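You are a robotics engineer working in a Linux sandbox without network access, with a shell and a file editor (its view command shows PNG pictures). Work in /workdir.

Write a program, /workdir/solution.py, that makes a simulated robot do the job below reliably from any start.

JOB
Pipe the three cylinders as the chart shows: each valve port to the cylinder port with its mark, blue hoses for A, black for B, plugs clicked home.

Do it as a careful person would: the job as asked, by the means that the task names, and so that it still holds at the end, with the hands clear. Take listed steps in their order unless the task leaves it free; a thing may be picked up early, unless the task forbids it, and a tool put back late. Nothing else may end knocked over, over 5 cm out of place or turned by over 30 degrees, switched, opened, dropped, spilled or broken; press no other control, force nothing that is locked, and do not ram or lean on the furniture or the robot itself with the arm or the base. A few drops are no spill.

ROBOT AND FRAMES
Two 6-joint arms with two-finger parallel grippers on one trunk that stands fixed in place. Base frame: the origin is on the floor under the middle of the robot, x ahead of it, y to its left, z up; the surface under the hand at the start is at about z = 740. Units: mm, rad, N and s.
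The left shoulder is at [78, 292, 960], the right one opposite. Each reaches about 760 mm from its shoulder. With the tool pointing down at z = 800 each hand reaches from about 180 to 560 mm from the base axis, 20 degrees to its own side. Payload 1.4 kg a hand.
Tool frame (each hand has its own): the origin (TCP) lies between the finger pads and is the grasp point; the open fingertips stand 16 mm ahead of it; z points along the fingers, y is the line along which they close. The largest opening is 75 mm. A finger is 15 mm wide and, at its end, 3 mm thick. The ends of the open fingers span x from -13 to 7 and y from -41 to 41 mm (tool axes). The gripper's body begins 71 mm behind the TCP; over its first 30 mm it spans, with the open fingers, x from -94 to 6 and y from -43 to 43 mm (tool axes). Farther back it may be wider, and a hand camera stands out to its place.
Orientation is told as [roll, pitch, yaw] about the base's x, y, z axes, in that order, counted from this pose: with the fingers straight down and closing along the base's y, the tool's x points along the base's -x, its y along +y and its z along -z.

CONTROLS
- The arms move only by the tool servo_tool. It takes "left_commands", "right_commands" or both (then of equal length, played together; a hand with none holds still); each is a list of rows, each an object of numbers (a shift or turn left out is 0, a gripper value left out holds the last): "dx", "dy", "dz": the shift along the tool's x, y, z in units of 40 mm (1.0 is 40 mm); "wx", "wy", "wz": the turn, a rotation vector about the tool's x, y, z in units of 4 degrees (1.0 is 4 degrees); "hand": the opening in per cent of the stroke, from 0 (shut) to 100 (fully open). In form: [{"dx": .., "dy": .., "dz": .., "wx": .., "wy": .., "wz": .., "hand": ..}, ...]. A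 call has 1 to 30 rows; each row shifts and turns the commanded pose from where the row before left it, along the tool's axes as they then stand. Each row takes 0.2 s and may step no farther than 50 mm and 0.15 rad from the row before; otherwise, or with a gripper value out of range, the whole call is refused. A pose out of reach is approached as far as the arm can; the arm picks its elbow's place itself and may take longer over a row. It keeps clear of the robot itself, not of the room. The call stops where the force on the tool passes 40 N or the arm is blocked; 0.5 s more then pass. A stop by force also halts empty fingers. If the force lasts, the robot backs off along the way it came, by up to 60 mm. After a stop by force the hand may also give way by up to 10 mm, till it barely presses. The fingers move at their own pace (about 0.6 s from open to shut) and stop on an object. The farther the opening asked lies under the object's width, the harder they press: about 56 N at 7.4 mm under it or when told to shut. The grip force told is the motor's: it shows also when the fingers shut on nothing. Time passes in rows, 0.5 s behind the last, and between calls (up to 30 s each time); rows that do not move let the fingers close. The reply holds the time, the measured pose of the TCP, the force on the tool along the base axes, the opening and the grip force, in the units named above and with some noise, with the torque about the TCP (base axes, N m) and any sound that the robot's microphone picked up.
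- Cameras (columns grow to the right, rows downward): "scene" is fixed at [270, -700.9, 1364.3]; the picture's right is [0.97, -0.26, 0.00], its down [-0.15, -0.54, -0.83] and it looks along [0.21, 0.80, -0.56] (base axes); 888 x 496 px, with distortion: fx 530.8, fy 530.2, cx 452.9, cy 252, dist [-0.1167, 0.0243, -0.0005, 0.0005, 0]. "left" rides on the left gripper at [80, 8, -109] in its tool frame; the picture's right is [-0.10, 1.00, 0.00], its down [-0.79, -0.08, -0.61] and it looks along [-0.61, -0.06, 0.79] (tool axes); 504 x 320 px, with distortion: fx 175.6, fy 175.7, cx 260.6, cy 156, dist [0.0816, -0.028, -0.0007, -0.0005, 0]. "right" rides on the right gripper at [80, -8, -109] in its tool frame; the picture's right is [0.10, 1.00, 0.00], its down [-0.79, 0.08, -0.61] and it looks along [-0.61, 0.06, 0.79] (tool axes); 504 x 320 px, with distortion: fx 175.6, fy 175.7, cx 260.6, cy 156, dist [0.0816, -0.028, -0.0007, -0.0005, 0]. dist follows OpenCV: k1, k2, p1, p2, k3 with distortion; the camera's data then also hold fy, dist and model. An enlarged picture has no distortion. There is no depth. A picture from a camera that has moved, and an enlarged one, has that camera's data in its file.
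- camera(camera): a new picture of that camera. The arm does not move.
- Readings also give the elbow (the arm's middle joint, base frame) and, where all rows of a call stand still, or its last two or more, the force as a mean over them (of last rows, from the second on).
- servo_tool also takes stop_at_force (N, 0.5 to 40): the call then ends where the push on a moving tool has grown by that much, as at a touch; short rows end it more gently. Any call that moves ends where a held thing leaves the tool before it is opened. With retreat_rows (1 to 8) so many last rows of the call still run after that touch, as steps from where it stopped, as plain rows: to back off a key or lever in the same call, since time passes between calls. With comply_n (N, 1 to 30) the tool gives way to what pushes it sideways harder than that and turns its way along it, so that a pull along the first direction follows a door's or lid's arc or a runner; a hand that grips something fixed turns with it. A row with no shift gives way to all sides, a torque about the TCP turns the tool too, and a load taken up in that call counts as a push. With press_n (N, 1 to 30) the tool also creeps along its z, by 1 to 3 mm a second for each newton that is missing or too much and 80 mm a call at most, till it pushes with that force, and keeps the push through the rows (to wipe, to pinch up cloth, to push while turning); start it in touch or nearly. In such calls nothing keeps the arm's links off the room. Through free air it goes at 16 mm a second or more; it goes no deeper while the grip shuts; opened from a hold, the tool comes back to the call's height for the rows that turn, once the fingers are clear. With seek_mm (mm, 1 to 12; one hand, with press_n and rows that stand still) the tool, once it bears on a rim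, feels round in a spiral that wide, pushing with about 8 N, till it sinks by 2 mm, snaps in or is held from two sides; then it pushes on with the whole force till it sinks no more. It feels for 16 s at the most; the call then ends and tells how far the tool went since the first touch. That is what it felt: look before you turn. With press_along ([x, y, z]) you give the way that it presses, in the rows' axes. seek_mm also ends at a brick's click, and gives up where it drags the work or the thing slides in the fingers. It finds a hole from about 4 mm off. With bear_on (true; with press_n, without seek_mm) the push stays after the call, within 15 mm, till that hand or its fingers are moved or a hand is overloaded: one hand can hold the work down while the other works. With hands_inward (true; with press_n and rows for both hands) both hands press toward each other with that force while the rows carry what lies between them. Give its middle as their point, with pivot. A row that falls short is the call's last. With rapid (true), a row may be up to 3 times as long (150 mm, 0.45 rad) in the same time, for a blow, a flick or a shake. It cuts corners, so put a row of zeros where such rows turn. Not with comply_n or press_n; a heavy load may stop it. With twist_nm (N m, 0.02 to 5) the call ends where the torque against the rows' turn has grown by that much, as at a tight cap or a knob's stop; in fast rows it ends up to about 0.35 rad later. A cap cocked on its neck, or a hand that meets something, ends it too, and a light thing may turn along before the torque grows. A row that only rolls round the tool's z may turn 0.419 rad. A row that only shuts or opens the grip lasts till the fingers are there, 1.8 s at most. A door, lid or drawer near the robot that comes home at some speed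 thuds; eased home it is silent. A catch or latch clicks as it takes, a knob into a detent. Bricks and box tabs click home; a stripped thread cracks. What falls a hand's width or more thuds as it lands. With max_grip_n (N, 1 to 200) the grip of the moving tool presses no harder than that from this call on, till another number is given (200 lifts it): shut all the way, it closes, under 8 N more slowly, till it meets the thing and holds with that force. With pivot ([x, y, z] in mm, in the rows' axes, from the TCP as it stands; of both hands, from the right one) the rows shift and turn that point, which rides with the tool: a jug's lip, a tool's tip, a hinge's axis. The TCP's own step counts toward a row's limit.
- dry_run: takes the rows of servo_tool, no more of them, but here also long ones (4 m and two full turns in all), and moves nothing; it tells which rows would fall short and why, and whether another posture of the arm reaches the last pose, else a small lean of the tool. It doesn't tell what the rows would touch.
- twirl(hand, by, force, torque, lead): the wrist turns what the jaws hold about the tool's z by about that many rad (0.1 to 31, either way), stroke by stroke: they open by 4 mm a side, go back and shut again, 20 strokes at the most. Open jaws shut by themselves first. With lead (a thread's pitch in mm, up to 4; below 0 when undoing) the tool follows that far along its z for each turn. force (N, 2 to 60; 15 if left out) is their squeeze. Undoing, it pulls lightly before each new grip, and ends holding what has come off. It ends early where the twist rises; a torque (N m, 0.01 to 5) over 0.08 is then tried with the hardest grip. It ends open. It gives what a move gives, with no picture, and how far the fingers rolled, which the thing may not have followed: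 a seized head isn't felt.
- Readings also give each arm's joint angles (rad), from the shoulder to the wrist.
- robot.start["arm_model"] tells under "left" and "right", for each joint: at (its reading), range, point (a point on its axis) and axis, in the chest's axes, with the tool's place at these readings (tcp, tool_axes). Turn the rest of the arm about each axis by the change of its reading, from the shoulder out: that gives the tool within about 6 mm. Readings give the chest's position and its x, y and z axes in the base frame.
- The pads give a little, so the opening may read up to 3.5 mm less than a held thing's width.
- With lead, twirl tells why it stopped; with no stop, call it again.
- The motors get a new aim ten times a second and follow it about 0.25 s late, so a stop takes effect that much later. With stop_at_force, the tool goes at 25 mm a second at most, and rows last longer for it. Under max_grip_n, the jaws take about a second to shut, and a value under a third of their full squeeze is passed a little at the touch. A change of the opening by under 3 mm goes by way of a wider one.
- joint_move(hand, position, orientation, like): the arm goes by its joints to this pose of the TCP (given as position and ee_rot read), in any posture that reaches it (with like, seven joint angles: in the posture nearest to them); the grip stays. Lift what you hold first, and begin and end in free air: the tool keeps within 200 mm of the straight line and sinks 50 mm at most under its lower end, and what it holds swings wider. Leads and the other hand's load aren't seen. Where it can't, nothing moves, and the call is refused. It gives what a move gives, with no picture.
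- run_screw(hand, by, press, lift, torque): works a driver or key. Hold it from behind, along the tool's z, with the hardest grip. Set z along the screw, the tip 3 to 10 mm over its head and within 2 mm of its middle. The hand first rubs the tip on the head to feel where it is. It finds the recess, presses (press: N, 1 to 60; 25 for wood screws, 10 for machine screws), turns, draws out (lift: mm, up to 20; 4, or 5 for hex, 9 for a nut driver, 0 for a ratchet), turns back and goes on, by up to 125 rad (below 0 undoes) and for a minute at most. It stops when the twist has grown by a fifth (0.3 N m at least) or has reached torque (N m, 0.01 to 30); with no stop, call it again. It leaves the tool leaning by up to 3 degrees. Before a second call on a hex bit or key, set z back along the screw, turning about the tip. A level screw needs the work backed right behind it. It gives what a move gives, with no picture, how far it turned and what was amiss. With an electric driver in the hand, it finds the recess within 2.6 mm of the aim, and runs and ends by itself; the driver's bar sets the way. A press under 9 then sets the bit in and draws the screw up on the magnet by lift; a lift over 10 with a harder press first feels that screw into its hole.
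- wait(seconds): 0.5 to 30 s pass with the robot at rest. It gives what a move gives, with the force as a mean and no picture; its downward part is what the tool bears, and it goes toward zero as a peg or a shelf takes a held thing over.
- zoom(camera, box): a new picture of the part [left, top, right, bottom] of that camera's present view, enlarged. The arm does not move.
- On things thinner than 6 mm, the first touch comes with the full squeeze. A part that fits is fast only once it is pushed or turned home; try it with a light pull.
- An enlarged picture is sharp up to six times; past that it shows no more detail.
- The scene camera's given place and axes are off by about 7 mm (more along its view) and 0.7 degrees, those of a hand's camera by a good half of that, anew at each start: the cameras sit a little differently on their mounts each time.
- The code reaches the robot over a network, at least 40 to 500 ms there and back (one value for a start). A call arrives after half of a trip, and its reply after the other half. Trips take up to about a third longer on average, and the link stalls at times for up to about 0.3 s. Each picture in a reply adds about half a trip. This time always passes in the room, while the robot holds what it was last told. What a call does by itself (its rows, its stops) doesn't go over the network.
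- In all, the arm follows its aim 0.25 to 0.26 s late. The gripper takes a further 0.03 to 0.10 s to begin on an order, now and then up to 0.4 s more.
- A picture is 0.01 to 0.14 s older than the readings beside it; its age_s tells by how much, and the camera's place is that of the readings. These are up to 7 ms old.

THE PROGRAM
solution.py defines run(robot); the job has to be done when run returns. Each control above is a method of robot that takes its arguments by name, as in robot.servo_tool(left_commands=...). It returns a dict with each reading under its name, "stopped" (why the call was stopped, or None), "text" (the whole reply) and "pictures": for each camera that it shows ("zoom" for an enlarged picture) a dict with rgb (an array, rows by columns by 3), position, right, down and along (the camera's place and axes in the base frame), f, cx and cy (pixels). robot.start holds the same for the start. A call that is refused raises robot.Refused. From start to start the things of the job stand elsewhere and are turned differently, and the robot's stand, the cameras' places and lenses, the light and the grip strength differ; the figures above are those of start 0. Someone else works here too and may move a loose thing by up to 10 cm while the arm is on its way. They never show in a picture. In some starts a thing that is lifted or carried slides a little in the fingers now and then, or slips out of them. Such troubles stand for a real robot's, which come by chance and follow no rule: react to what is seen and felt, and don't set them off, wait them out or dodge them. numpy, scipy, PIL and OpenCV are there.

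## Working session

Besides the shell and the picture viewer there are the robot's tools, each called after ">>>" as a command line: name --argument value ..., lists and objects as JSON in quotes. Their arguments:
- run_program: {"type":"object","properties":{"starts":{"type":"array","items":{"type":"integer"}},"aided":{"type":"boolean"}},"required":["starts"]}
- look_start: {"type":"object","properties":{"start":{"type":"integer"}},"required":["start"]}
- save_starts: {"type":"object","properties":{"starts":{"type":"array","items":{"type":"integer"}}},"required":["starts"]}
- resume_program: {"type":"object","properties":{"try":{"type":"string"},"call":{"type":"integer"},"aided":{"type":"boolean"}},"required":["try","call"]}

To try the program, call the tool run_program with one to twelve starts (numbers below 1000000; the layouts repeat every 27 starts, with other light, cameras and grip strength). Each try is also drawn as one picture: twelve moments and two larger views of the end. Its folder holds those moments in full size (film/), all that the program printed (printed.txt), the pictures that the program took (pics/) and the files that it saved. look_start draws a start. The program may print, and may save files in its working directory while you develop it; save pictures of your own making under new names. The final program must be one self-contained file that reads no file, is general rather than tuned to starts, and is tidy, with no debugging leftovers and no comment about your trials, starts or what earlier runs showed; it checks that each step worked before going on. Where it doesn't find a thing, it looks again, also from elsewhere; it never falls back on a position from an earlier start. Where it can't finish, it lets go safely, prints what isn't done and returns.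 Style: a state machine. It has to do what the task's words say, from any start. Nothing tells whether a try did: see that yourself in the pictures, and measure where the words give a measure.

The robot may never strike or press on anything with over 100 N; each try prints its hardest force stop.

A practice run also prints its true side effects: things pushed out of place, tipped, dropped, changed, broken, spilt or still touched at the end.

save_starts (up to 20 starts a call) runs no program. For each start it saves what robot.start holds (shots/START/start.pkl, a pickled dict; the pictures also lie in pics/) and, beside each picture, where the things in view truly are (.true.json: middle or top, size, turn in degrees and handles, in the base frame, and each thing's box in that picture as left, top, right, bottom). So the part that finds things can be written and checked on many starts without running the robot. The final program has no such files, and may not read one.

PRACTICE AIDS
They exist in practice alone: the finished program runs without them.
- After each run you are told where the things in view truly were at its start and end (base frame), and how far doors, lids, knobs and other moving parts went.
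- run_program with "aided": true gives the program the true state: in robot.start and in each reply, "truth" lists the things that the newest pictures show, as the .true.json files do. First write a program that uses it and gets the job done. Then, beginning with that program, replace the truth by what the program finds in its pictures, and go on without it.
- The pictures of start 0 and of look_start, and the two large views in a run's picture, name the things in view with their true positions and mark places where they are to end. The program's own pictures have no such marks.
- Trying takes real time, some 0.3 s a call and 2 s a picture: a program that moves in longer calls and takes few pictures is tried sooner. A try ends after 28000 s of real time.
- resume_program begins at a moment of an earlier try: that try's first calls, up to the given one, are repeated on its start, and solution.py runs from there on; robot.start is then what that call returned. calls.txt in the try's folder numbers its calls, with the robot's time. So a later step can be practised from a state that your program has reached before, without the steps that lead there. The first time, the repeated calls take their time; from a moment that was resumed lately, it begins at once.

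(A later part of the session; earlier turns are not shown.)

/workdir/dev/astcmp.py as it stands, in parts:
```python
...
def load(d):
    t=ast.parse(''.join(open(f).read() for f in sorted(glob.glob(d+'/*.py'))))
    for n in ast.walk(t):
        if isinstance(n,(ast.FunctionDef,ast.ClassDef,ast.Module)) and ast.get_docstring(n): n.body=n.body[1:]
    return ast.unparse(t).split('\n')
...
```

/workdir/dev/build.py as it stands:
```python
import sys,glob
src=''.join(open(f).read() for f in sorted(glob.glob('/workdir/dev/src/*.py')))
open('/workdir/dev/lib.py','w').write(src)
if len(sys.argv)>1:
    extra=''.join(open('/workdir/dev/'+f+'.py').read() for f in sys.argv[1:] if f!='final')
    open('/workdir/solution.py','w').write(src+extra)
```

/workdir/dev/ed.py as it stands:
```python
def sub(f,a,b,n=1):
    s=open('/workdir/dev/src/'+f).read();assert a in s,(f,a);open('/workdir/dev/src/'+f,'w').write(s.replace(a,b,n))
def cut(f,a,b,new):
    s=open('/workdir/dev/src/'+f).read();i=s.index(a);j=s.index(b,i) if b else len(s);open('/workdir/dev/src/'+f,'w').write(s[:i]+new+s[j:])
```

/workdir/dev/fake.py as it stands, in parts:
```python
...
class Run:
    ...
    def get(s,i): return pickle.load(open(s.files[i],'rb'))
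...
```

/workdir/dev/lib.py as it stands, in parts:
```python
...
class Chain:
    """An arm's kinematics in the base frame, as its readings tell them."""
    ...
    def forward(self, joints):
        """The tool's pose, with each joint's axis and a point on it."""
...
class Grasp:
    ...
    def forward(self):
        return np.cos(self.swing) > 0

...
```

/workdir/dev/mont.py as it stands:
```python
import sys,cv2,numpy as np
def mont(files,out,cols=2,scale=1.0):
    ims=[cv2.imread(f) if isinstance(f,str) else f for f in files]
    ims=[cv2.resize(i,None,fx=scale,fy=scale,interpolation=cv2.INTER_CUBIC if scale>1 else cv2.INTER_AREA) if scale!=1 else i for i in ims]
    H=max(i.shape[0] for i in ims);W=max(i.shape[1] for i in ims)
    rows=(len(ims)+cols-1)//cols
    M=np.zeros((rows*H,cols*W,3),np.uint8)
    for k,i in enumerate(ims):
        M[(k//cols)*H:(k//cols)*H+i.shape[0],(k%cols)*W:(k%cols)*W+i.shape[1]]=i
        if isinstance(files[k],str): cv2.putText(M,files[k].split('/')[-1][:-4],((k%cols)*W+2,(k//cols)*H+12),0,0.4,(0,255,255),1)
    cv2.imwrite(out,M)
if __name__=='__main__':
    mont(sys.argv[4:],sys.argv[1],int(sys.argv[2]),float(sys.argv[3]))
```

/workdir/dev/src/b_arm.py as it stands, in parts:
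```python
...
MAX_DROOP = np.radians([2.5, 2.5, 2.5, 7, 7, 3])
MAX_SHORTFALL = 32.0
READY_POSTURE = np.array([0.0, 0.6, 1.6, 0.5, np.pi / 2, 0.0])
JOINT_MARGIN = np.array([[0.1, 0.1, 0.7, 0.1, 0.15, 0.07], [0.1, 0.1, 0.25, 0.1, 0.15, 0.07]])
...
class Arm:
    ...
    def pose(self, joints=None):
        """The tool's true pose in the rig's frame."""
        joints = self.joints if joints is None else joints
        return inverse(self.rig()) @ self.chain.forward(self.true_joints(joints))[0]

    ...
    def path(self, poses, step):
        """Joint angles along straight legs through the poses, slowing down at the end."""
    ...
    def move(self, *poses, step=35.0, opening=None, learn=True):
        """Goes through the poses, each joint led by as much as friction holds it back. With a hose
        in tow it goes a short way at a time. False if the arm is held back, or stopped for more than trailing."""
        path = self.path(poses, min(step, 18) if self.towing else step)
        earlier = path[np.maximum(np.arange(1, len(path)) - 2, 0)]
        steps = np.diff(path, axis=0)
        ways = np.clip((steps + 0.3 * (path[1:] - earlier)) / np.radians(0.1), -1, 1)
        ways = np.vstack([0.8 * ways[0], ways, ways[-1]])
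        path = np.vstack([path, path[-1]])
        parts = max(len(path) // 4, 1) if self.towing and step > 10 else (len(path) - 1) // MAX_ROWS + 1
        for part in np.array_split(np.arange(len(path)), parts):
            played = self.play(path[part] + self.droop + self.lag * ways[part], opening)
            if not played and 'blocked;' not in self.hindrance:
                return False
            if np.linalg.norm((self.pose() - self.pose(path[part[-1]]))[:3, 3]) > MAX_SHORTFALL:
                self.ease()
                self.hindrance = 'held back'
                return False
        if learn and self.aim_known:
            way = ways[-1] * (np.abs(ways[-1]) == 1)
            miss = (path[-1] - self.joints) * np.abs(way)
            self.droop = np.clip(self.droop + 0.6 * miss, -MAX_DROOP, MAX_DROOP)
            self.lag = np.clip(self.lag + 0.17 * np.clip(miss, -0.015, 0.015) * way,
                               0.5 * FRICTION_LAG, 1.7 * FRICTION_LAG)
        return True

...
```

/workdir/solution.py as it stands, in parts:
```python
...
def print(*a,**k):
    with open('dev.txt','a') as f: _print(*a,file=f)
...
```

```bash
cd /workdir/dev && cat t85.py; cat t84.py; cat hooks.py | head -80
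```

```text
from pw import *
ims=[]
for arg in sys.argv[1:]:
    M,P,H,PL=load(arg);print(arg)
    for h in H: print('  ',*map(F,h.ends),'under',[F(o.ends[0]) for o in PL.covers(h.ends[0])] if isinstance(h.ends[0],Plug) else '','burden',PL.burden(h) if isinstance(h.ends[0],Plug) else '')
    im=mapimg(M,[],2.0,rgbmap(M))
    for h in H:
        for q in h.route[::2]: cv2.circle(im,M.f(q),1,(0,255,255) if h.colour()=='black' else (0,0,255),-1)
    ims.append(label(im[160:640,300:1850],arg))
mont(ims,'/workdir/v/a.png',1)
from fake import *
import pickle
np.set_printoptions(precision=2,suppress=True,linewidth=200)
d=sys.argv[1];R=Run(d);M=pickle.load(open('/workdir/runs/%s/moves.pkl'%d,'rb'))
a,b=map(int,sys.argv[2:4]);st=R.get(0)['start']
for m in M:
    if a<=m['call']<=b:
        ch=Chain(st['arm_model'][m['side']],np.array(st['chest position']))
        P=ch.forward(m['q']);print(m['call'],m['by'],m['ok'],len(m['aims']),'q',m['q'],'err',np.degrees(m['aims'][-1]-m['q']).round(0),'tcp',P[0][:3,3].round(0),'z',P[0][:3,2],'cam',carried(P[0],[80,0,-109]).round(0))
print(ch.low,ch.high)

# ======== development hooks
import os as _os, pickle as _pk, sys as _sys, time as _time
np.set_printoptions(precision=1, suppress=True, linewidth=170)
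_J=[None];_CPU={};_N=[0];_T0=_time.time();_CALLS=[0];_MOV=[];_TRUTH=[None]
_print=print
def print(*a,**k):
    with open('dev.txt','a') as f: _print(*a,file=f)
def note(kind,**kw):
    _os.makedirs('rec',exist_ok=True);_pk.dump(dict(kind=kind,call=_CALLS[0],**kw),open('rec/%04d_%s.pkl'%(_N[0],kind),'wb'));_N[0]+=1
class Spy:
    def __init__(s,r):
        s.r=r;s.start=r.start;s.Refused=r.Refused;s.last=None;note('start',start=r.start)
    def __getattr__(s,name):
        def f(**kw):
            s.last=getattr(s.r,name)(**kw);_CALLS[0]+=1
            if s.last.get('stopped') or 'out of reach' in s.last['text']: print('   !',_CALLS[0],name,str(s.last.get('stopped'))[:75],[l[:170] for l in s.last['text'].split('\n') if 'out of reach' in l])
            ex=[k for k in s.last if not k.startswith(('left','right','chest','stop','text','time','pictures','truth','taken')) and 'times' not in k]
            if ex: print('   extra',_CALLS[0],{k:s.last[k] for k in ex})
            return s.last
        return f
def _who():
    f=_sys._getframe(2)
    while f.f_code.co_name in('protrusion','<setcomp>','close_up','examine','sight','_ex','<listcomp>'): f=f.f_back
    return f.f_code.co_name
_pi=Picture.__init__
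def _init(s,arm,box=None):
    _pi(s,arm,box);r=arm.robot.last;d=dict(list(r['pictures'].values())[0]);d['rgb']=cv2.imencode('.png',d['rgb'])[1]
    s.no=_N[0];s.truth=r.get('truth')
    note('pic',side=arm.side,box=box,data=d,opening=arm.opening,angles=arm.angles,corr=arm.correction,values=arm.calibration.values,cov=arm.calibration.covariance,by=_who(),truth=s.truth,plugged=set(_J[0].plugged),held=_J[0].held,port=_J[0].move and _J[0].move.port,colour=_J[0].move and _J[0].move.grasp.plug.colour,other={a.side:(a.calibration.values,) for a in _J[0].arms})
Picture.__init__=_init
_fit=Edges.fit;_Q=[]
def _f(s,*a,**k):
    r=_fit(s,*a,**k);_Q.append((r[2],round(float(r[3]),2)));return r
Edges.fit=_f
_loc=locate
def locate(arm,pictures,*a,**k):
    _Q.clear();arm.correction=np.eye(4);pred=arm.calibration.predict(arm,pictures[0].joints)[0];ok=_loc(arm,pictures,*a,**k);r=arm.camera(pictures[0].joints) if ok else None
    tw=None if r is None else twist_between(pred,r)*[1,1,1,57.3,57.3,57.3]
    note('loc',nos=[p.no for p in pictures],camera=r,values=arm.calibration.values,corr=arm.correction)
    print('   loc',pictures[0].no,_who(),arm.side,max(_Q,key=lambda q:q[0]*q[1]),tw);return ok
_play=Arm.play
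def _p(s,aims,opening=None):
    q0=s.joints;r=_play(s,aims,opening);_MOV.append(dict(side=s.side,q0=q0,aims=np.array(aims),q=s.joints,ok=r,known=s.aim_known,call=_CALLS[0],by=_sys._getframe(1).f_code.co_name,lag=s.lag,droop=s.droop));return r
Arm.play=_p

def _fmt(e): return '%s(%.0f,%.0f,%.0f|%.2f)'%(e.colour[:3],*e.place,np.degrees(e.heading),e.score) if isinstance(e,Plug) else e[0][0]+e[1]
def _wrap(n):
    f=getattr(Piping,n)
    def g(s):
        c=_CALLS[0];t=_time.time()
        if n in('pick','align','recover','drag','enter'): print(n,'call',c,'pic',_N[0])
        t=_time.process_time()
        try: r=f(s)
        finally: _CPU[n]=_CPU.get(n,0)+_time.process_time()-t
        if n=='count': print('   count',len(s.plugs),'unseen',s.unseen('blue'),s.unseen('black'))
        if n=='release': print('HOME',_fmt(s.move.port),'tries',s.tries,'n',len(s.plugged))
        if n=='pick': print('   gap',s.arm.opening)
        return r
    g.__name__=n;setattr(Piping,n,g)
for _n in 'calibrate survey count drag hoist plan pick lay_down align enter back_out press release confirm inspect reseat recover'.split(): _wrap(_n)
_ch=Planner.choose
def choose(s,*a,**k):
    t=_time.time();hoses=s.hoses;m=_ch(s,*a,**k);F=lambda e:'?' if e is None else _fmt(e)
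    note('plan',hoses=[(h.ends,h.route,h.margin) for h in hoses] and [([(e.colour,e.place,e.heading,e.score,e.height,e.dip) if isinstance(e,Plug) else e for e in h.ends],h.route,h.margin) for h in hoses],args=(a,k))
    if m is None: print('PLAN none',len(_J[0].tables),'pic',_N[0])
    else: print('PLAN %.0fs'%(_time.time()-t),m.grasp.arm.side,_fmt(m.grasp.plug),'sw %.0f ln %.0f t %.0f gc %.1f'%(np.degrees(m.grasp.swing),np.degrees(m.grasp.lean),np.degrees(m.grasp.tilt),m.grasp.cost),'->',_fmt(m.port) if m.port else 'DRAG',m.spot and _fmt(m.spot),'c %.0f'%m.cost,'' if m.landing is None else 'land '+_fmt(m.landing),'pic',_N[0])
    print('   links',*['%s-%s:%.0f'%(*map(F,h.ends),h.margin) for h in hoses]);return m
Planner.choose=choose
_push=Arm.push
def _pu(s,pose,d,forces,**k):
    r=_push(s,pose,d,forces,**k);J=_J[0]
    if J.held is not None and d[0]: print('   push',forces[-1],carried(inverse(J.home)@s.pose()@J.held,X*STEM_TIP)-X*HEX_END,s.robot.last[s.side+'_force'],s.opening)
    return r
Arm.push=_pu
_steer=Piping.steer
def _st(s,goal,point,*a,**k):
    c=_CALLS[0];r=_steer(s,goal,point,*a,**k);print('   steer',_CALLS[0]-c,carried(s.arm.pose(),point)-carried(goal,point));return r
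Piping.steer=_st
_fp=fit_plug
```

```bash
cd /workdir/dev && python3 t84.py 044_start105 558 570 | cut -c1-150; python3 t84.py 044_start89 0 2000 | awk '$2=="ease"' | cut -c1-150 | head -4; grep -n "held back" -B3 -A2 /workdir/runs/044_start89/dev.txt | cut -c1-160; python3 build.py final; cd /workdir && python3 -c "import solution; print('ok')"; python3 -m pyflakes solution.py 2>&1 | head; awk 'length>120' solution.py | wc -l; wc -l solution.py; grep -n -i -E "truth|open\(|pickle|debug|start [0-9]" solution.py | head; head -30 solution.py
```

```text
558 move True 5 q [0.49 0.34 2.47 0.45 2.12 1.88] err [ 0.  2.  0. -2. -0.  1.] tcp [285. 239. 759.] z [ 0.15  0.51 -0.84] cam [255. 117. 808.]
559 push True 4 q [0.49 0.34 2.47 0.45 2.13 1.88] err [-0.  2.  0. -2. -1. -0.] tcp [287. 239. 759.] z [ 0.16  0.51 -0.84] cam [257. 117. 808.]
560 move True 5 q [0.49 0.09 2.38 0.77 2.13 1.88] err [-0. -0. -1.  2. -1.  0.] tcp [292. 236. 832.] z [ 0.18  0.5  -0.85] cam [260. 114. 882.]
561 move True 4 q [0.48 0.05 2.33 0.87 2.13 1.88] err [ 0. -1. -1.  1. -0.  0.] tcp [289. 239. 850.] z [ 0.16  0.51 -0.84] cam [258. 116. 900.]
562 move True 5 q [ 0.37 -0.06  2.32  0.99  2.31  1.81] err [-0. -0. -1.  1.  2. -1.] tcp [291. 297. 889.] z [ 0.17  0.66 -0.73] cam [265. 167. 915.]
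563 move True 5 q [ 0.18 -0.17  2.31  1.01  2.57  1.63] err [-0. -1. -1. -1.  2. -1.] tcp [293. 375. 939.] z [ 0.15  0.83 -0.54] cam [274. 242. 931.]
564 move True 4 q [ 0.24 -0.6   2.49  0.67  2.82  1.13] err [ 1. -1.  1. -4.  2. -4.] tcp [ 286.  394. 1011.] z [ 0.4   0.88 -0.27] cam [246. 274. 964
565 move True 4 q [ 0.13 -1.05  2.79 -0.2   2.64  0.14] err [-0. -1.  1. -4. -2. -4.] tcp [ 279.  416. 1071.] z [0.59 0.81 0.02] cam [227. 321. 990.]
566 move True 4 q [-0.37 -1.22  2.84 -0.42  1.89 -0.02] err [-1.  0.  1. -3. -3.  1.] tcp [ 277.  440. 1140.] z [0.72 0.61 0.34] cam [ 224.  385. 1028
567 move True 4 q [-0.55 -1.15  2.85 -0.5   1.61  0.04] err [ 0.  0.  0. -4. -1.  1.] tcp [ 286.  447. 1144.] z [0.77 0.53 0.37] cam [ 229.  402. 1030
568 move True 17 q [-0.55 -1.1   2.76 -0.39  1.62  0.04] err [ 0. -0. -2. -3. -0. -0.] tcp [ 292.  450. 1146.] z [0.79 0.54 0.3 ] cam [ 228.  401. 103
569 ease True 1 q [-0.55 -1.1   2.77 -0.38  1.62  0.04] err [-0.  0. -0. -1.  0. -0.] tcp [ 292.  450. 1143.] z [0.79 0.54 0.29] cam [ 227.  400. 1035
570 move True 4 q [-0.24 -1.12  2.77 -0.18  2.01  0.06] err [1. 0. 1. 1. 3. 0.] tcp [ 297.  428. 1094.] z [0.77 0.63 0.09] cam [ 223.  358. 1005.]
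[-2.58 -1.54  0.03 -1.54  0.03 -2.06] [3.02 2.06 3.05 1.54 3.11 2.06]
95 ease True 1 q [0.45 0.68 1.68 0.35 1.76 0.46] err [ 0. -0.  0. -0.  0.  0.] tcp [ 488. -108.  800.] z [ 0.46  0.02 -0.89] cam [ 367. -105.  860.]
135 ease True 1 q [0.12 0.55 1.92 0.19 1.62 0.15] err [ 0. -0.  0. -0.  0.  0.] tcp [ 488. -251.  798.] z [ 0.47  0.01 -0.88] cam [ 367. -248.  857.]
160 ease True 1 q [0.12 0.34 1.88 0.84 2.2  1.56] err [-0. -1.  0.  0.  2. -0.] tcp [ 424. -320.  877.] z [ 0.14 -0.57 -0.81] cam [ 405. -192.  918.]
164 ease True 1 q [0.08 0.54 2.12 0.35 2.07 1.32] err [ 0. -0. -0.  0. -0. -0.] tcp [ 406. -314.  757.] z [ 0.16 -0.47 -0.87] cam [ 369. -196.  813.]
88-   fit pick 122 0.56 [  2.9   1.2  -4.7 -12.8  -2.4   1.7] bla(-110,-181,-91|0.74)
89-   steer 1 [-0.4  0.1  0.6]
90-   gap 16.1
91:hoist: the right arm did not get there: held back
92-recover call 160 pic 124
93-   loc 124 look_at_rig right (744, 0.88) [-0.4  0.1 -0.5 -0.3 -0.3 -0.3]
ok
python3.13: No module named pyflakes
0
2101 solution.py
"""Pipes three cylinders to a valve block with six push-in hoses.

Places are given in the rig's frame: its origin lies on the table under the middle of the
valve block's face, x runs into the ports, y to the left and z up. Lengths are in mm.
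"""
from dataclasses import dataclass, replace
from functools import lru_cache
from itertools import combinations, takewhile

import cv2
import numpy as np
from scipy.ndimage import map_coordinates
from scipy.spatial.distance import cdist
from scipy.spatial.transform import Rotation

X, Y, Z = np.eye(3)
TOOL_DOWN = np.diag([-1.0, 1.0, -1.0])


# ---------------------------------------------------------------- geometry

def rotation(vector):
    return cv2.Rodrigues(np.asarray(vector, float))[0]


def rotation_vector(matrix):
    return cv2.Rodrigues(np.ascontiguousarray(matrix))[0].ravel()


def frame(place=(0, 0, 0), axes=np.eye(3)):
```

```bash
cd /workdir/dev && cat > t86.py <<'EOF'
from fake import *
import pickle,glob
np.set_printoptions(precision=1,suppress=True,linewidth=200)
rows=[]
for d in sorted(glob.glob('/workdir/runs/04[34]_*')):
    n=d.split('/')[-1]
    try: M=pickle.load(open(d+'/moves.pkl','rb'))
    except Exception as e: continue
    st=Run(n).get(0)['start'];C={s:Chain(st['arm_model'][s],np.array(st['chest position'])) for s in('left','right')}
    for m in M:
        ch=C[m['side']];P=ch.forward(m['q'])[0]
        if m['by']=='move' and P[2,3]>1100:
            A=ch.forward(m['aims'][-1])[0];G=ch.forward(m['aims'][-1]-m['droop'])[0]
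            rows.append((np.linalg.norm((G-P)[:3,3]),n,m['call'],len(m['aims']),P[:3,3].round(0),(A-P)[:3,3].round(0),(G-P)[:3,3].round(0),np.degrees(m['droop']),np.degrees(m['aims'][-1]-m['q'])))
print(len(rows),np.percentile([r[0] for r in rows],[50,90,99]))
for r in sorted(rows,key=lambda r:-r[0])[:14]: print('%.0f'%r[0],*r[1:])
print()
for r in rows:
    if r[1]=='044_start105' and 560<r[2]<570: print('%.0f'%r[0],*r[1:])
EOF
timeout 100 python3 t86.py; sed -n '565,571p' /workdir/runs/044_start105/calls.txt | cut -c1-300
```

```text
865 [ 9.2 16.  25. ]
33 043_start82 562 43 [ 243. -580. 1232.] [ -2.   2. -31.] [ -1.   1. -33.] [-0.   0.  -0.2 -0.2  0.1  0.2] [-0.3  1.7  6.9 -9.  -0.4  0.3]
32 044_start85 574 27 [ 298.  344. 1166.] [-5. -7. 37.] [-5. -6. 31.] [-0.1 -0.2 -0.5  0.  -0.1 -0.1] [ 0.1 -2.  -1.8  0.4 -0.3  0.3]
31 043_start82 599 42 [ 243. -580. 1232.] [ -1.   3. -28.] [ -1.   2. -31.] [ 0.2  0.1 -0.5  0.1  0.1  0. ] [-0.3  1.5  6.4 -8.4 -1.   0.1]
31 044_start105 568 17 [ 292.  450. 1146.] [-4. -4. 32.] [-4. -5. 30.] [-0.1  0.2 -0.2 -0.2  0.2 -0.1] [ 0.2 -0.1 -2.1 -3.2 -0.  -0.1]
30 044_start95 658 28 [ 310.  246. 1181.] [-4. -7. 38.] [-3. -5. 29.] [ 0.1 -0.5 -0.2 -0.3  0.1 -0.1] [ 0.1 -1.9 -1.9 -0.4 -0.  -0.2]
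29 043_start75 454 4 [ 279. -150. 1142.] [ 2.  7. 33.] [ 2.  5. 29.] [-0.1 -0.4  0.1 -0.3  0.  -0.1] [ 0.2 -1.6 -1.4 -2.   2.6  1.2]
27 044_start85 575 17 [ 298.  346. 1185.] [-3. -7. 33.] [-4. -6. 27.] [-0.1 -0.2 -0.5  0.  -0.1 -0.1] [-0.  -1.6 -1.9  0.5 -0.2  0.2]
26 044_start92 177 4 [ 403.  531. 1101.] [ 4. -2. 29.] [ 5. -3. 26.] [-0.1 -0.2 -0.3  0.   0.  -0.1] [-0.4  0.7 -1.3 -5.5 -2.1  0.6]
26 044_start90 620 25 [ 282.  334. 1208.] [-6. -8. 32.] [-5. -5. 25.] [-0.1 -0.5 -0.1 -0.  -0.4 -0. ] [ 0.3 -2.  -1.6  1.1  0.3 -0.2]
24 044_start90 624 20 [ 279.  330. 1183.] [ -1.   3. -17.] [  0.   5. -24.] [-0.1 -0.5 -0.1 -0.  -0.4 -0. ] [ 0.2  1.4  1.1 -1.9  0.2 -0.3]
24 044_start105 341 28 [ 301.  246. 1228.] [-4. -8. 27.] [-4. -6. 23.] [-0.1 -0.3 -0.1 -0.2 -0.   0.1] [ 0.1 -1.7 -1.4  0.5  0.2 -0.1]
23 043_start84 661 26 [ 309.  219. 1191.] [-2. -5. 28.] [ 0. -3. 23.] [ 0.1 -0.6  0.4 -0.4  0.1 -0.2] [-0.1 -1.5 -1.8  0.4 -0.2 -0. ]
22 043_start82 163 31 [ 303. -654. 1243.] [-3.  7. 24.] [-2.  6. 21.] [ 0.  -0.2 -0.  -0.2  0.2 -0.1] [-0.2 -1.4 -1.9  0.4 -1.3 -0.6]
22 044_start88 655 4 [ 281.  -79. 1137.] [ 3.  5. 24.] [ 4.  6. 21.] [ 0.  -0.1 -0.3 -0.  -0.1  0.1] [ 0.4 -0.8 -1.  -2.4  3.2  1. ]

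9 044_start105 566 4 [ 277.  440. 1140.] [ 4. -5.  6.] [ 4. -6.  4.] [-0.1  0.2 -0.2 -0.2  0.2 -0.1] [-0.7  0.3  0.7 -3.  -3.3  0.8]
13 044_start105 567 4 [ 286.  447. 1144.] [-1. -4. 13.] [-0. -5. 12.] [-0.1  0.2 -0.2 -0.2  0.2 -0.1] [ 0.1  0.2  0.3 -4.1 -0.7  0.6]
31 044_start105 568 17 [ 292.  450. 1146.] [-4. -4. 32.] [-4. -5. 30.] [-0.1  0.2 -0.2 -0.2  0.2 -0.1] [ 0.2 -0.1 -2.1 -3.2 -0.  -0.1]
565 942.7 s servo_tool
566 944.2 s servo_tool
567 945.6 s servo_tool
568 949.7 s servo_tool
569 950.6 s servo_tool
570 952.2 s servo_tool
571 953.7 s servo_tool
```

```bash
cd /workdir/dev && grep -n MAX_SHORTFALL src/*.py && cat > /tmp/e2.py <<'EOF'
from ed import *
sub('b_arm.py',"MAX_SHORTFALL = 32.0\n","MAX_SHORTFALL_BY_HEIGHT = ((250, 400), (32, 48))\n")
sub('b_arm.py',"""            if np.linalg.norm((self.pose() - self.pose(path[part[-1]]))[:3, 3]) > MAX_SHORTFALL:
""","""            place = self.pose(path[part[-1]])[:3, 3]
            if np.linalg.norm(self.pose()[:3, 3] - place) > np.interp(place[2], *MAX_SHORTFALL_BY_HEIGHT):
""")
EOF
PYTHONPATH=. python3 /tmp/e2.py && python3 build.py final && diff -r src_bak14 src; cd /workdir && python3 -c "
import solution as s, numpy as np
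print(np.interp(300,*s.MAX_SHORTFALL_BY_HEIGHT))"; awk 'length>120' solution.py | wc -l; cp solution.py dev/sol045.py
```

```text
src/b_arm.py:7:MAX_SHORTFALL = 32.0
src/b_arm.py:220:            if np.linalg.norm((self.pose() - self.pose(path[part[-1]]))[:3, 3]) > MAX_SHORTFALL:
diff -r src_bak14/b_arm.py src/b_arm.py
7c7
< MAX_SHORTFALL = 32.0
---
> MAX_SHORTFALL_BY_HEIGHT = ((250, 400), (32, 48))
220c220,221
<             if np.linalg.norm((self.pose() - self.pose(path[part[-1]]))[:3, 3]) > MAX_SHORTFALL:
---
>             place = self.pose(path[part[-1]])[:3, 3]
>             if np.linalg.norm(self.pose()[:3, 3] - place) > np.interp(place[2], *MAX_SHORTFALL_BY_HEIGHT):
diff -r src_bak14/f_plan.py src/f_plan.py
361c361
<         plugs = sum((plug.distances(hidden) < 5).any() for plug in self.plugs if not hose.holds(plug))
---
>         plugs = sum((plug.distances(hidden) < 7).any() for plug in self.plugs if not hose.holds(plug))
363c363
<         return BURDEN * (sum(1 + (not all(on_top) and on_top[0]) / 2 for on_top in crossed) + plugs / 3)
---
>         return BURDEN * (sum(1 + (not all(on_top) and on_top[0]) / 2 for on_top in crossed) + plugs * 2 / 3)
diff -r src_bak14/g_job.py src/g_job.py
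269c269,270
<         The far plug leaves the table and comes down again slowly, so that it does not swing."""
---
>         The far plug leaves the table and comes down again slowly, so that it does not swing. A hose whose
>         far end is caught is not pulled harder: it is plugged as it lies, so that it cannot slide off the table."""
274,278c275,277
<         for pose in (shifted(hanging[0], -LIFT_OFF / 2 * Z), hanging[0]):
<             self.go(pose, step=2.2, learn=False)
<         for pose in hanging[1:]:
<             self.go(pose, step=10, learn=False)
<         arm.towing = False
---
>         stages = [(shifted(hanging[0], -LIFT_OFF / 2 * Z), 2.2), *zip(hanging, (2.2, 10))]
>         caught = not all(arm.move(pose, step=step, learn=False) for pose, step in stages)
>         arm.towing, arm.tugged = caught, arm.tugged or caught and bool(self.plugged)
282c281,282
<         self.hoses.append(Hose((self.move.grasp.plug, landing), None, NO_LINK))
---
>         if not caught:
>             self.hoses.append(Hose((self.move.grasp.plug, landing), None, NO_LINK))
37.333333333333336
0
```

>>> run_program --starts '[94,96,97,98,99,100,101,102,103,104]'

```text
start 94: the program ran to its end; ended at 1586 s after 893 calls; force stops 1, the hardest at 40 N; side effects: none; picture: runs/045_start94/film.png
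truly, at the start (base frame, mm): blue air hose middle [307.0, -191.0, 743.0]; blue hose plug middle [300.0, 38.0, 748.0], turned 2.0 degrees; blue hose plug middle [315.0, -419.0, 748.0], turned -178.0 degrees; black air hose middle [486.0, 23.0, 743.0]; black hose plug middle [479.0, 252.0, 748.0], turned 2.0 degrees; black hose plug middle [493.0, -205.0, 748.0], turned -178.0 degrees; blue air hose middle [386.0, -204.0, 743.0]; blue hose plug middle [381.0, 25.0, 748.0], turned 1.0 degrees; blue hose plug middle [391.0, -432.0, 748.0], turned -179.0 degrees; black air hose middle [401.0, -24.0, 743.0]; black hose plug middle [394.0, 204.0, 748.0], turned 3.0 degrees; black hose plug middle [409.0, -252.0, 748.0], turned -175.0 degrees; blue air hose middle [395.0, -132.0, 743.0]; blue hose plug middle [390.0, 96.0, 748.0], turned 4.0 degrees; blue hose plug middle [399.0, -361.0, 748.0], turned -178.0 degrees; black air hose middle [455.0, -75.0, 743.0]
truly, at the end (base frame, mm): blue air hose middle [380.0, -246.0, 774.0]; blue hose plug middle [495.0, -300.0, 790.0], turned -89.0 degrees; blue hose plug middle [495.0, -157.0, 790.0], turned -89.0 degrees; black air hose middle [409.0, 92.0, 764.0]; black hose plug middle [495.0, -43.0, 790.0], turned -90.0 degrees; black hose plug middle [495.0, 245.0, 790.0], turned 89.0 degrees; blue air hose middle [379.0, 53.0, 764.0]; blue hose plug middle [495.0, -5.0, 790.0], turned -90.0 degrees; blue hose plug middle [495.0, 100.0, 790.0], turned -90.0 degrees; black air hose middle [410.0, -154.0, 799.0]; black hose plug middle [545.0, -172.0, 868.0], turned 90.0 degrees; black hose plug middle [495.0, -119.0, 790.0], turned -90.0 degrees; blue air hose middle [419.0, -46.0, 794.0]; blue hose plug middle [545.0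, -28.0, 868.0], turned -87.0 degrees; blue hose plug middle [495.0, -81.0, 790.0], turned -90.0 degrees; black air hose middle [395.0, -313.0, 763.0]
pick: the left arm did not get there: stopped in row 1 (left hand): the held thing left the tool; the commanded pose is now the measured one
All six hoses are piped.

start 96: the program ran to its end; ended at 1028 s after 681 calls; force stops 0; side effects: none; picture: runs/045_start96/film.png
truly, at the start (base frame, mm): blue air hose middle [314.0, -210.0, 743.0]; blue hose plug middle [306.0, 8.0, 748.0], turned -18.0 degrees; blue hose plug middle [334.0, -431.0, 748.0], turned 168.0 degrees; black air hose middle [323.0, -123.0, 744.0]; black hose plug middle [357.0, 103.0, 748.0], turned -8.0 degrees; black hose plug middle [298.0, -349.0, 748.0], turned -178.0 degrees; blue air hose middle [398.0, -274.0, 743.0]; blue hose plug middle [377.0, -47.0, 748.0], turned 5.0 degrees; blue hose plug middle [419.0, -502.0, 748.0], turned -175.0 degrees; black air hose middle [413.0, -70.0, 743.0]; black hose plug middle [414.0, 159.0, 748.0], turned 0.0 degrees; black hose plug middle [412.0, -298.0, 748.0], turned 180.0 degrees; blue air hose middle [433.0, -185.0, 743.0]; blue hose plug middle [446.0, 43.0, 748.0], turned -3.0 degrees; blue hose plug middle [421.0, -414.0, 748.0], turned 177.0 degrees; black air hose middle [468.0, -70.0, 743.0]
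truly, at the end (base frame, mm): blue air hose middle [413.0, -88.0, 794.0]; blue hose plug middle [545.0, -78.0, 868.0], turned -85.0 degrees; blue hose plug middle [495.0, -131.0, 790.0], turned -90.0 degrees; black air hose middle [414.0, -220.0, 794.0]; black hose plug middle [545.0, -222.0, 868.0], turned -90.0 degrees; black hose plug middle [495.0, -169.0, 790.0], turned -90.0 degrees; blue air hose middle [391.0, -306.0, 763.0]; blue hose plug middle [495.0, -350.0, 790.0], turned -90.0 degrees; blue hose plug middle [495.0, -207.0, 790.0], turned -90.0 degrees; black air hose middle [403.0, 51.0, 763.0]; black hose plug middle [495.0, -93.0, 790.0], turned -90.0 degrees; black hose plug middle [495.0, 195.0, 790.0], turned -90.0 degrees; blue air hose middle [380.0, 6.0, 764.0]; blue hose plug middle [495.0, -55.0, 790.0], turned -90.0 degrees; blue hose plug middle [495.0, 50.0, 790.0], turned -90.0 degrees; black air hose middle [392.0, -366.0, 767.0]
All six hoses are piped.

start 97: the program ran to its end; ended at 1503 s after 756 calls; force stops 0; side effects: none; picture: runs/045_start97/film.png
truly, at the start (base frame, mm): blue air hose middle [364.0, -255.0, 744.0]; blue hose plug middle [298.0, -37.0, 748.0], turned 18.0 degrees; blue hose plug middle [417.0, -477.0, 748.0], turned -162.0 degrees; black air hose middle [330.0, -12.0, 743.0]; black hose plug middle [305.0, 213.0, 748.0], turned 13.0 degrees; black hose plug middle [338.0, -237.0, 748.0], turned -166.0 degrees; blue air hose middle [394.0, -166.0, 743.0]; blue hose plug middle [383.0, 62.0, 748.0], turned 3.0 degrees; blue hose plug middle [432.0, -390.0, 748.0], turned -163.0 degrees; black air hose middle [419.0, -64.0, 743.0]; black hose plug middle [420.0,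 164.0, 748.0], turned -2.0 degrees; black hose plug middle [441.0, -291.0, 749.0], turned -170.0 degrees; blue air hose middle [445.0, -170.0, 743.0]; blue hose plug middle [439.0, 59.0, 748.0], turned 1.0 degrees; blue hose plug middle [452.0, -398.0, 748.0], turned -177.0 degrees; black air hose middle [485.0, -97.0, 743.0]
truly, at the end (base frame, mm): blue air hose middle [380.0, -219.0, 764.0]; blue hose plug middle [495.0, -300.0, 790.0], turned -90.0 degrees; blue hose plug middle [495.0, -157.0, 790.0], turned -90.0 degrees; black air hose middle [411.0, -166.0, 798.0]; black hose plug middle [495.0, -119.0, 790.0], turned -90.0 degrees; black hose plug middle [545.0, -172.0, 868.0], turned -91.0 degrees; blue air hose middle [414.0, -32.0, 793.0]; blue hose plug middle [495.0, -81.0, 790.0], turned -90.0 degrees; blue hose plug middle [545.0, -28.0, 868.0], turned -90.0 degrees; black air hose middle [404.0, 96.0, 763.0]; black hose plug middle [495.0, -43.0, 790.0], turned -90.0 degrees; black hose plug middle [495.0, 245.0, 790.0], turned -90.0 degrees; blue air hose middle [378.0, 54.0, 764.0]; blue hose plug middle [495.0, -5.0, 790.0], turned -90.0 degrees; blue hose plug middle [495.0, 100.0, 790.0], turned -90.0 degrees; black air hose middle [392.0, -320.0, 767.0]
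All six hoses are piped.

start 98: the program ran to its end; ended at 1283 s after 735 calls; force stops 1, the hardest at 40 N; side effects: none; picture: runs/045_start98/film.png
truly, at the start (base frame, mm): blue air hose middle [260.0, 60.0, 743.0]; blue hose plug middle [250.0, 289.0, 748.0], turned 3.0 degrees; blue hose plug middle [270.0, -168.0, 748.0], turned -177.0 degrees; black air hose middle [309.0, 53.0, 744.0]; black hose plug middle [294.0, 281.0, 748.0], turned 3.0 degrees; black hose plug middle [353.0, -170.0, 748.0], turned -161.0 degrees; blue air hose middle [318.0, -31.0, 743.0]; blue hose plug middle [332.0, 197.0, 748.0], turned -4.0 degrees; blue hose plug middle [303.0, -258.0, 748.0], turned 180.0 degrees; black air hose middle [398.0, 122.0, 744.0]; black hose plug middle [376.0, 347.0, 748.0], turned 9.0 degrees; black hose plug middle [454.0, -96.0, 748.0], turned -157.0 degrees; blue air hose middle [428.0, -25.0, 743.0]; blue hose plug middle [441.0, 203.0, 748.0], turned -3.0 degrees; blue hose plug middle [413.0, -253.0, 748.0], turned 172.0 degrees; black air hose middle [373.0, 61.0, 744.0]
truly, at the end (base frame, mm): blue air hose middle [360.0, 56.0, 794.0]; blue hose plug middle [445.0, 19.0, 790.0], turned -90.0 degrees; blue hose plug middle [495.0, 72.0, 868.0], turned -90.0 degrees; black air hose middle [350.0, 198.0, 774.0]; black hose plug middle [445.0, 57.0, 790.0], turned -90.0 degrees; black hose plug middle [445.0, 345.0, 790.0], turned -90.0 degrees; blue air hose middle [329.0, 139.0, 765.0]; blue hose plug middle [445.0, 95.0, 790.0], turned -89.0 degrees; blue hose plug middle [445.0, 200.0, 790.0], turned -90.0 degrees; black air hose middle [342.0, -217.0, 765.0]; black hose plug middle [446.0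, -345.0, 790.0], turned -90.0 degrees; black hose plug middle [446.0, -95.0, 790.0], turned -90.0 degrees; blue air hose middle [333.0, -129.0, 760.0]; blue hose plug middle [446.0, -200.0, 790.0], turned -90.0 degrees; blue hose plug middle [446.0, -57.0, 790.0], turned -90.0 degrees; black air hose middle [358.0, -74.0, 814.0]
All six hoses are piped.

start 99: the program ran to its end; ended at 2482 s after 1539 calls; force stops 2, the hardest at 40 N; side effects: pp blue hose1 b on the floor; picture: runs/045_start99/film.png
truly, at the start (base frame, mm): blue air hose middle [330.0, -65.0, 743.0]; blue hose plug middle [326.0, 163.0, 748.0], turned 4.0 degrees; blue hose plug middle [333.0, -294.0, 748.0], turned -179.0 degrees; black air hose middle [325.0, 90.0, 743.0]; black hose plug middle [359.0, 316.0, 748.0], turned -9.0 degrees; black hose plug middle [291.0, -136.0, 748.0], turned 171.0 degrees; blue air hose middle [384.0, -59.0, 743.0]; blue hose plug middle [392.0, 169.0, 748.0], turned -2.0 degrees; blue hose plug middle [376.0, -287.0, 748.0], turned 178.0 degrees; black air hose middle [422.0, 107.0, 743.0]; black hose plug middle [443.0, 334.0, 748.0], turned -5.0 degrees; black hose plug middle [402.0, -121.0, 748.0], turned 175.0 degrees; blue air hose middle [436.0, -114.0, 743.0]; blue hose plug middle [432.0, 115.0, 748.0], turned 1.0 degrees; blue hose plug middle [440.0, -342.0, 748.0], turned -179.0 degrees; black air hose middle [491.0, 17.0, 743.0]
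truly, at the end (base frame, mm): blue hose plug middle [258.0, 462.0, 8.0], turned -28.0 degrees; black air hose middle [404.0, -195.0, 796.0]; black hose plug middle [496.0, -95.0, 790.0], turned -90.0 degrees; black hose plug middle [496.0, -345.0, 790.0], turned -90.0 degrees; blue air hose middle [391.0, 161.0, 779.0]; blue hose plug middle [495.0, 95.0, 790.0], turned -90.0 degrees; blue hose plug middle [493.0, 200.0, 790.0], turned -89.0 degrees; black air hose middle [463.0, -98.0, 822.0]; black hose plug middle [495.0, -19.0, 790.0], turned 90.0 degrees; black hose plug middle [546.0, -72.0, 868.0], turned 89.0 degrees; blue air hose middle [415.0, -109.0, 804.0]; blue hose plug middle [495.0, -200.0, 790.0], turned -91.0 degrees; blue hose plug middle [495.0, -57.0, 790.0], turned -90.0 degrees; black air hose middle [403.0, 199.0, 762.0]; black hose plug middle [493.0, 57.0, 790.0], turned -90.0 degrees; black hose plug middle [495.0, 345.0, 790.0], turned -90.0 degrees
pick: the right arm did not get there: stopped in row 1 (right hand): the held thing left the tool; the commanded pose is now the measured one
drag: a place is out of the left arm's reach
align: the right arm did not get there: stopped in row 1 (right hand): the held thing left the tool; the commanded pose is now the measured one
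survey: no plug can be taken
survey: no plug can be taken
survey: no plug can be taken
survey: no plug can be taken
survey: no plug can be taken
survey: no plug can be taken
survey: no plug can be taken
Not done: no plug is home in valve 2A, cylinder 2A

start 100: the program ran to its end; ended at 1439 s after 924 calls; force stops 0; side effects: none; picture: runs/045_start100/film.png
truly, at the start (base frame, mm): blue air hose middle [317.0, -212.0, 744.0]; blue hose plug middle [306.0, 15.0, 749.0], turned 9.0 degrees; blue hose plug middle [310.0, -440.0, 748.0], turned 177.0 degrees; black air hose middle [334.0, 18.0, 743.0]; black hose plug middle [380.0, 241.0, 748.0], turned -10.0 degrees; black hose plug middle [297.0, -204.0, 748.0], turned -174.0 degrees; blue air hose middle [327.0, -92.0, 744.0]; blue hose plug middle [310.0, 131.0, 748.0], turned -8.0 degrees; blue hose plug middle [346.0, -314.0, 748.0], turned 167.0 degrees; black air hose middle [417.0, -49.0, 743.0]; black hose plug middle [421.0, 179.0, 748.0], turned -1.0 degrees; black hose plug middle [412.0, -278.0, 748.0], turned 179.0 degrees; blue air hose middle [453.0, -135.0, 743.0]; blue hose plug middle [449.0, 94.0, 748.0], turned 1.0 degrees; blue hose plug middle [457.0, -363.0, 748.0], turned -179.0 degrees; black air hose middle [480.0, -12.0, 743.0]
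truly, at the end (base frame, mm): blue air hose middle [417.0, -48.0, 791.0]; blue hose plug middle [545.0, -28.0, 868.0], turned -90.0 degrees; blue hose plug middle [495.0, -81.0, 790.0], turned -90.0 degrees; black air hose middle [412.0, -164.0, 796.0]; black hose plug middle [546.0, -172.0, 868.0], turned -91.0 degrees; black hose plug middle [496.0, -119.0, 790.0], turned -90.0 degrees; blue air hose middle [378.0, 53.0, 765.0]; blue hose plug middle [495.0, -5.0, 790.0], turned -90.0 degrees; blue hose plug middle [495.0, 100.0, 790.0], turned -90.0 degrees; black air hose middle [392.0, -320.0, 768.0]; black hose plug middle [496.0, -445.0, 790.0], turned -90.0 degrees; black hose plug middle [496.0, -195.0, 790.0], turned -90.0 degrees; blue air hose middle [382.0, -237.0, 763.0]; blue hose plug middle [496.0, -300.0, 790.0], turned -90.0 degrees; blue hose plug middle [496.0, -157.0, 790.0], turned -90.0 degrees; black air hose middle [457.0, 118.0, 762.0]
pick: the left arm did not get there: stopped in row 3 (left hand): the held thing left the tool; the commanded pose is now the measured one
back_out: the plug sits too badly in the fingers for cylinder 2A
All six hoses are piped.

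start 101: the program ran to its end; ended at 2861 s after 1920 calls; force stops 0; side effects: none; picture: runs/045_start101/film.png
truly, at the start (base frame, mm): blue air hose middle [268.0, -49.0, 743.0]; blue hose plug middle [250.0, 179.0, 748.0], turned 5.0 degrees; blue hose plug middle [286.0, -277.0, 748.0], turned -175.0 degrees; black air hose middle [349.0, 186.0, 744.0]; black hose plug middle [394.0, 409.0, 748.0], turned -8.0 degrees; black hose plug middle [279.0, -31.0, 749.0], turned 159.0 degrees; blue air hose middle [286.0, 73.0, 743.0]; blue hose plug middle [261.0, 300.0, 748.0], turned 6.0 degrees; blue hose plug middle [312.0, -154.0, 748.0], turned -172.0 degrees; black air hose middle [359.0, 111.0, 743.0]; black hose plug middle [345.0, 338.0, 748.0], turned 3.0 degrees; black hose plug middle [358.0, -117.0, 748.0], turned -178.0 degrees; blue air hose middle [395.0, -52.0, 743.0]; blue hose plug middle [377.0, 175.0, 748.0], turned 10.0 degrees; blue hose plug middle [397.0, -281.0, 748.0], turned 180.0 degrees; black air hose middle [404.0, 54.0, 743.0]
truly, at the end (base frame, mm): blue air hose middle [333.0, -69.0, 765.0]; blue hose plug middle [445.0, -150.0, 790.0], turned -90.0 degrees; blue hose plug middle [445.0, -7.0, 790.0], turned -90.0 degrees; black air hose middle [347.0, 56.0, 787.0]; black hose plug middle [394.0, 57.0, 748.0], turned -70.0 degrees; black hose plug middle [342.0, 43.0, 752.0], turned -73.0 degrees; blue air hose middle [374.0, 80.0, 796.0]; blue hose plug middle [445.0, 69.0, 790.0], turned -89.0 degrees; blue hose plug middle [494.0, 122.0, 868.0], turned -90.0 degrees; black air hose middle [356.0, -197.0, 780.0]; black hose plug middle [444.0, -295.0, 790.0], turned -90.0 degrees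; black hose plug middle [444.0, -45.0, 790.0], turned -90.0 degrees; blue air hose middle [361.0, 159.0, 790.0]; blue hose plug middle [445.0, 145.0, 790.0], turned -90.0 degrees; blue hose plug middle [445.0, 250.0, 790.0], turned -91.0 degrees; black air hose middle [382.0, 210.0, 788.0]
hoist: the right arm did not get there: held back
pick: the plug is not where it was seen
pick: there is no room to take the plug
hoist: the right arm did not get there: held back
hoist: the right arm did not get there: held back
hoist: the right arm did not get there: held back
hoist: the right arm did not get there: held back
pick: the right arm did not get there: stopped in row 2 (right hand): the held thing left the tool; the commanded pose is now the measured one
hoist: a place is out of the right arm's reach
hoist: the right arm did not get there: held back
pick: the right arm did not get there: stopped in row 1 (right hand): the held thing left the tool; the commanded pose is now the measured one
hoist: the right arm did not get there: held back
drag: the fingers shut to 16 mm, not on one hose
pick: the right arm did not get there: stopped in row 2 (right hand): the held thing left the tool; the commanded pose is now the measured one
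hoist: the right arm did not get there: held back
hoist: the right arm did not get there: held back
lay_down: the right arm did not get there: held back
hoist: the right arm did not get there: held back
pick: the right arm did not get there: stopped in row 1 (right hand): the held thing left the tool; the commanded pose is now the measured one
hoist: the right arm did not get there: held back
hoist: the right arm did not get there: held back
drag: the fingers shut to 8 mm, not on one hose
hoist: the right arm did not get there: held back
Not done: no plug is home in valve 1B, valve 2B, cylinder 2B

start 102: the program ran to its end; ended at 1417 s after 708 calls; force stops 0; side effects: none; picture: runs/045_start102/film.png
truly, at the start (base frame, mm): blue air hose middle [252.0, -175.0, 743.0]; blue hose plug middle [255.0, 53.0, 748.0], turned -1.0 degrees; blue hose plug middle [249.0, -404.0, 748.0], turned 179.0 degrees; black air hose middle [306.0, -23.0, 743.0]; black hose plug middle [311.0, 206.0, 748.0], turned -1.0 degrees; black hose plug middle [301.0, -251.0, 748.0], turned 179.0 degrees; blue air hose middle [329.0, -221.0, 743.0]; blue hose plug middle [336.0, 7.0, 748.0], turned 1.0 degrees; blue hose plug middle [318.0, -450.0, 748.0], turned 177.0 degrees; black air hose middle [374.0, -117.0, 743.0]; black hose plug middle [388.0, 111.0, 748.0], turned -4.0 degrees; black hose plug middle [362.0, -345.0, 748.0], turned 176.0 degrees; blue air hose middle [383.0, -191.0, 744.0]; blue hose plug middle [366.0, 37.0, 748.0], turned 9.0 degrees; blue hose plug middle [387.0, -420.0, 748.0], turned -180.0 degrees; black air hose middle [435.0, -110.0, 743.0]
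truly, at the end (base frame, mm): blue air hose middle [363.0, -87.0, 795.0]; blue hose plug middle [495.0, -78.0, 868.0], turned -89.0 degrees; blue hose plug middle [445.0, -131.0, 790.0], turned -90.0 degrees; black air hose middle [349.0, 51.0, 774.0]; black hose plug middle [445.0, -93.0, 790.0], turned -90.0 degrees; black hose plug middle [445.0, 195.0, 790.0], turned -90.0 degrees; blue air hose middle [330.0, 4.0, 764.0]; blue hose plug middle [445.0, -55.0, 790.0], turned -90.0 degrees; blue hose plug middle [445.0, 50.0, 790.0], turned -90.0 degrees; black air hose middle [345.0, -372.0, 765.0]; black hose plug middle [445.0, -495.0, 790.0], turned -90.0 degrees; black hose plug middle [445.0, -245.0, 790.0], turned -90.0 degrees; blue air hose middle [331.0, -287.0, 764.0]; blue hose plug middle [445.0, -350.0, 790.0], turned -90.0 degrees; blue hose plug middle [445.0, -207.0, 790.0], turned -90.0 degrees; black air hose middle [363.0, -215.0, 794.0]
All six hoses are piped.

start 103: the program ran to its end; ended at 1760 s after 872 calls; force stops 0; side effects: none; picture: runs/045_start103/film.png
truly, at the start (base frame, mm): blue air hose middle [254.0, -144.0, 743.0]; blue hose plug middle [262.0, 84.0, 748.0], turned -2.0 degrees; blue hose plug middle [246.0, -373.0, 748.0], turned 178.0 degrees; black air hose middle [294.0, -61.0, 743.0]; black hose plug middle [288.0, 167.0, 748.0], turned 1.0 degrees; black hose plug middle [299.0, -290.0, 748.0], turned -179.0 degrees; blue air hose middle [342.0, -124.0, 743.0]; blue hose plug middle [331.0, 104.0, 748.0], turned 1.0 degrees; blue hose plug middle [354.0, -352.0, 748.0], turned -177.0 degrees; black air hose middle [384.0, 30.0, 743.0]; black hose plug middle [407.0, 258.0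, 748.0], turned -6.0 degrees; black hose plug middle [361.0, -197.0, 748.0], turned 174.0 degrees; blue air hose middle [388.0, -151.0, 744.0]; blue hose plug middle [341.0, 68.0, 755.0], turned 29.0 degrees; blue hose plug middle [395.0, -379.0, 748.0], turned -178.0 degrees; black air hose middle [423.0, -70.0, 743.0]
truly, at the end (base frame, mm): blue air hose middle [366.0, -21.0, 801.0]; blue hose plug middle [445.0, -81.0, 790.0], turned -90.0 degrees; blue hose plug middle [495.0, -28.0, 868.0], turned -91.0 degrees; black air hose middle [363.0, -171.0, 796.0]; black hose plug middle [495.0, -172.0, 868.0], turned -90.0 degrees; black hose plug middle [445.0, -119.0, 790.0], turned -90.0 degrees; blue air hose middle [328.0, 52.0, 765.0]; blue hose plug middle [445.0, -5.0, 790.0], turned -90.0 degrees; blue hose plug middle [445.0, 100.0, 790.0], turned -90.0 degrees; black air hose middle [342.0, -319.0, 765.0]; black hose plug middle [445.0, -445.0, 790.0], turned -91.0 degrees; black hose plug middle [446.0, -195.0, 790.0], turned -90.0 degrees; blue air hose middle [339.0, -250.0, 765.0]; blue hose plug middle [445.0, -300.0, 790.0], turned -90.0 degrees; blue hose plug middle [445.0, -157.0, 790.0], turned -90.0 degrees; black air hose middle [352.0, 99.0, 763.0]
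pick: the right arm did not get there: out of reach
All six hoses are piped.

start 104: the program ran to its end; ended at 1051 s after 690 calls; force stops 0; side effects: none; picture: runs/045_start104/film.png
truly, at the start (base frame, mm): blue air hose middle [271.0, -53.0, 743.0]; blue hose plug middle [263.0, 176.0, 748.0], turned 2.0 degrees; blue hose plug middle [280.0, -281.0, 748.0], turned -178.0 degrees; black air hose middle [292.0, 51.0, 743.0]; black hose plug middle [288.0, 279.0, 748.0], turned 1.0 degrees; black hose plug middle [296.0, -178.0, 748.0], turned -179.0 degrees; blue air hose middle [339.0, -47.0, 743.0]; blue hose plug middle [333.0, 181.0, 748.0], turned 2.0 degrees; blue hose plug middle [350.0, -275.0, 748.0], turned -169.0 degrees; black air hose middle [357.0, 22.0, 743.0]; black hose plug middle [350.0, 250.0, 748.0], turned 0.0 degrees; black hose plug middle [392.0, -202.0, 748.0], turned -162.0 degrees; blue air hose middle [408.0, -85.0, 744.0]; blue hose plug middle [433.0, 140.0, 748.0], turned -16.0 degrees; blue hose plug middle [413.0, -313.0, 748.0], turned -179.0 degrees; black air hose middle [409.0, 0.0, 743.0]
truly, at the end (base frame, mm): blue air hose middle [336.0, 174.0, 765.0]; blue hose plug middle [445.0, 95.0, 790.0], turned -90.0 degrees; blue hose plug middle [445.0, 200.0, 790.0], turned -90.0 degrees; black air hose middle [341.0, -221.0, 767.0]; black hose plug middle [446.0, -345.0, 790.0], turned -90.0 degrees; black hose plug middle [445.0, -95.0, 790.0], turned -89.0 degrees; blue air hose middle [364.0, 63.0, 792.0]; blue hose plug middle [445.0, 19.0, 790.0], turned -90.0 degrees; blue hose plug middle [495.0, 72.0, 868.0], turned -89.0 degrees; black air hose middle [363.0, -67.0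, 795.0]; black hose plug middle [445.0, -19.0, 790.0], turned -90.0 degrees; black hose plug middle [495.0, -72.0, 868.0], turned -90.0 degrees; blue air hose middle [335.0, -144.0, 764.0]; blue hose plug middle [445.0, -200.0, 790.0], turned -90.0 degrees; blue hose plug middle [445.0, -57.0, 790.0], turned -90.0 degrees; black air hose middle [351.0, 203.0, 763.0]
All six hoses are piped.
```

```bash
cd /workdir/runs; for d in 045_*; do echo $d $(stat -c %y $d/film.png | cut -c12-19) $(ls -tr --time-style=+%T -l $d/pics | sed -n 2p | awk '{print $6}') $(wc -l < $d/calls.txt); done; for r in 03[0-9] 04[0-4]; do :; done; for r in 030 031 032 033 035 038 040 041; do echo $r $(cat ${r}_*/dev.txt 2>/dev/null | grep -a '^END' | awk '{printf "%s/%s ",$3,$5}'); done; cmp /workdir/solution.py /workdir/dev/sol045.py && echo same; df -h /workdir | tail -1
```

```text
045_start100 00:00:00 00:00:00 924
045_start101 00:00:00 00:00:00 1920
045_start102 00:00:00 00:00:00 708
045_start103 00:00:00 00:00:00 872
045_start104 00:00:00 00:00:00 690
045_start94 00:00:00 00:00:00 893
045_start96 00:00:00 00:00:00 681
045_start97 00:00:00 00:00:00 756
045_start98 00:00:00 00:00:00 735
045_start99 00:00:00 00:00:00 1539
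030 96/245
031 299/822 297/861 303/870 301/872
032 77/192 204/441 83/208 278/639
033 765/1905 819/2221 767/2140 752/2098 949/2536 823/2258 899/2407 782/2241
035
038
040 72/209 69/190 72/215 72/224 68/201 73/211 68/178 69/203
041 323/1015 309/938 315/962 315/1011 311/1013 307/932
same
/dev/vda        252G   13G   69G  16% /
```

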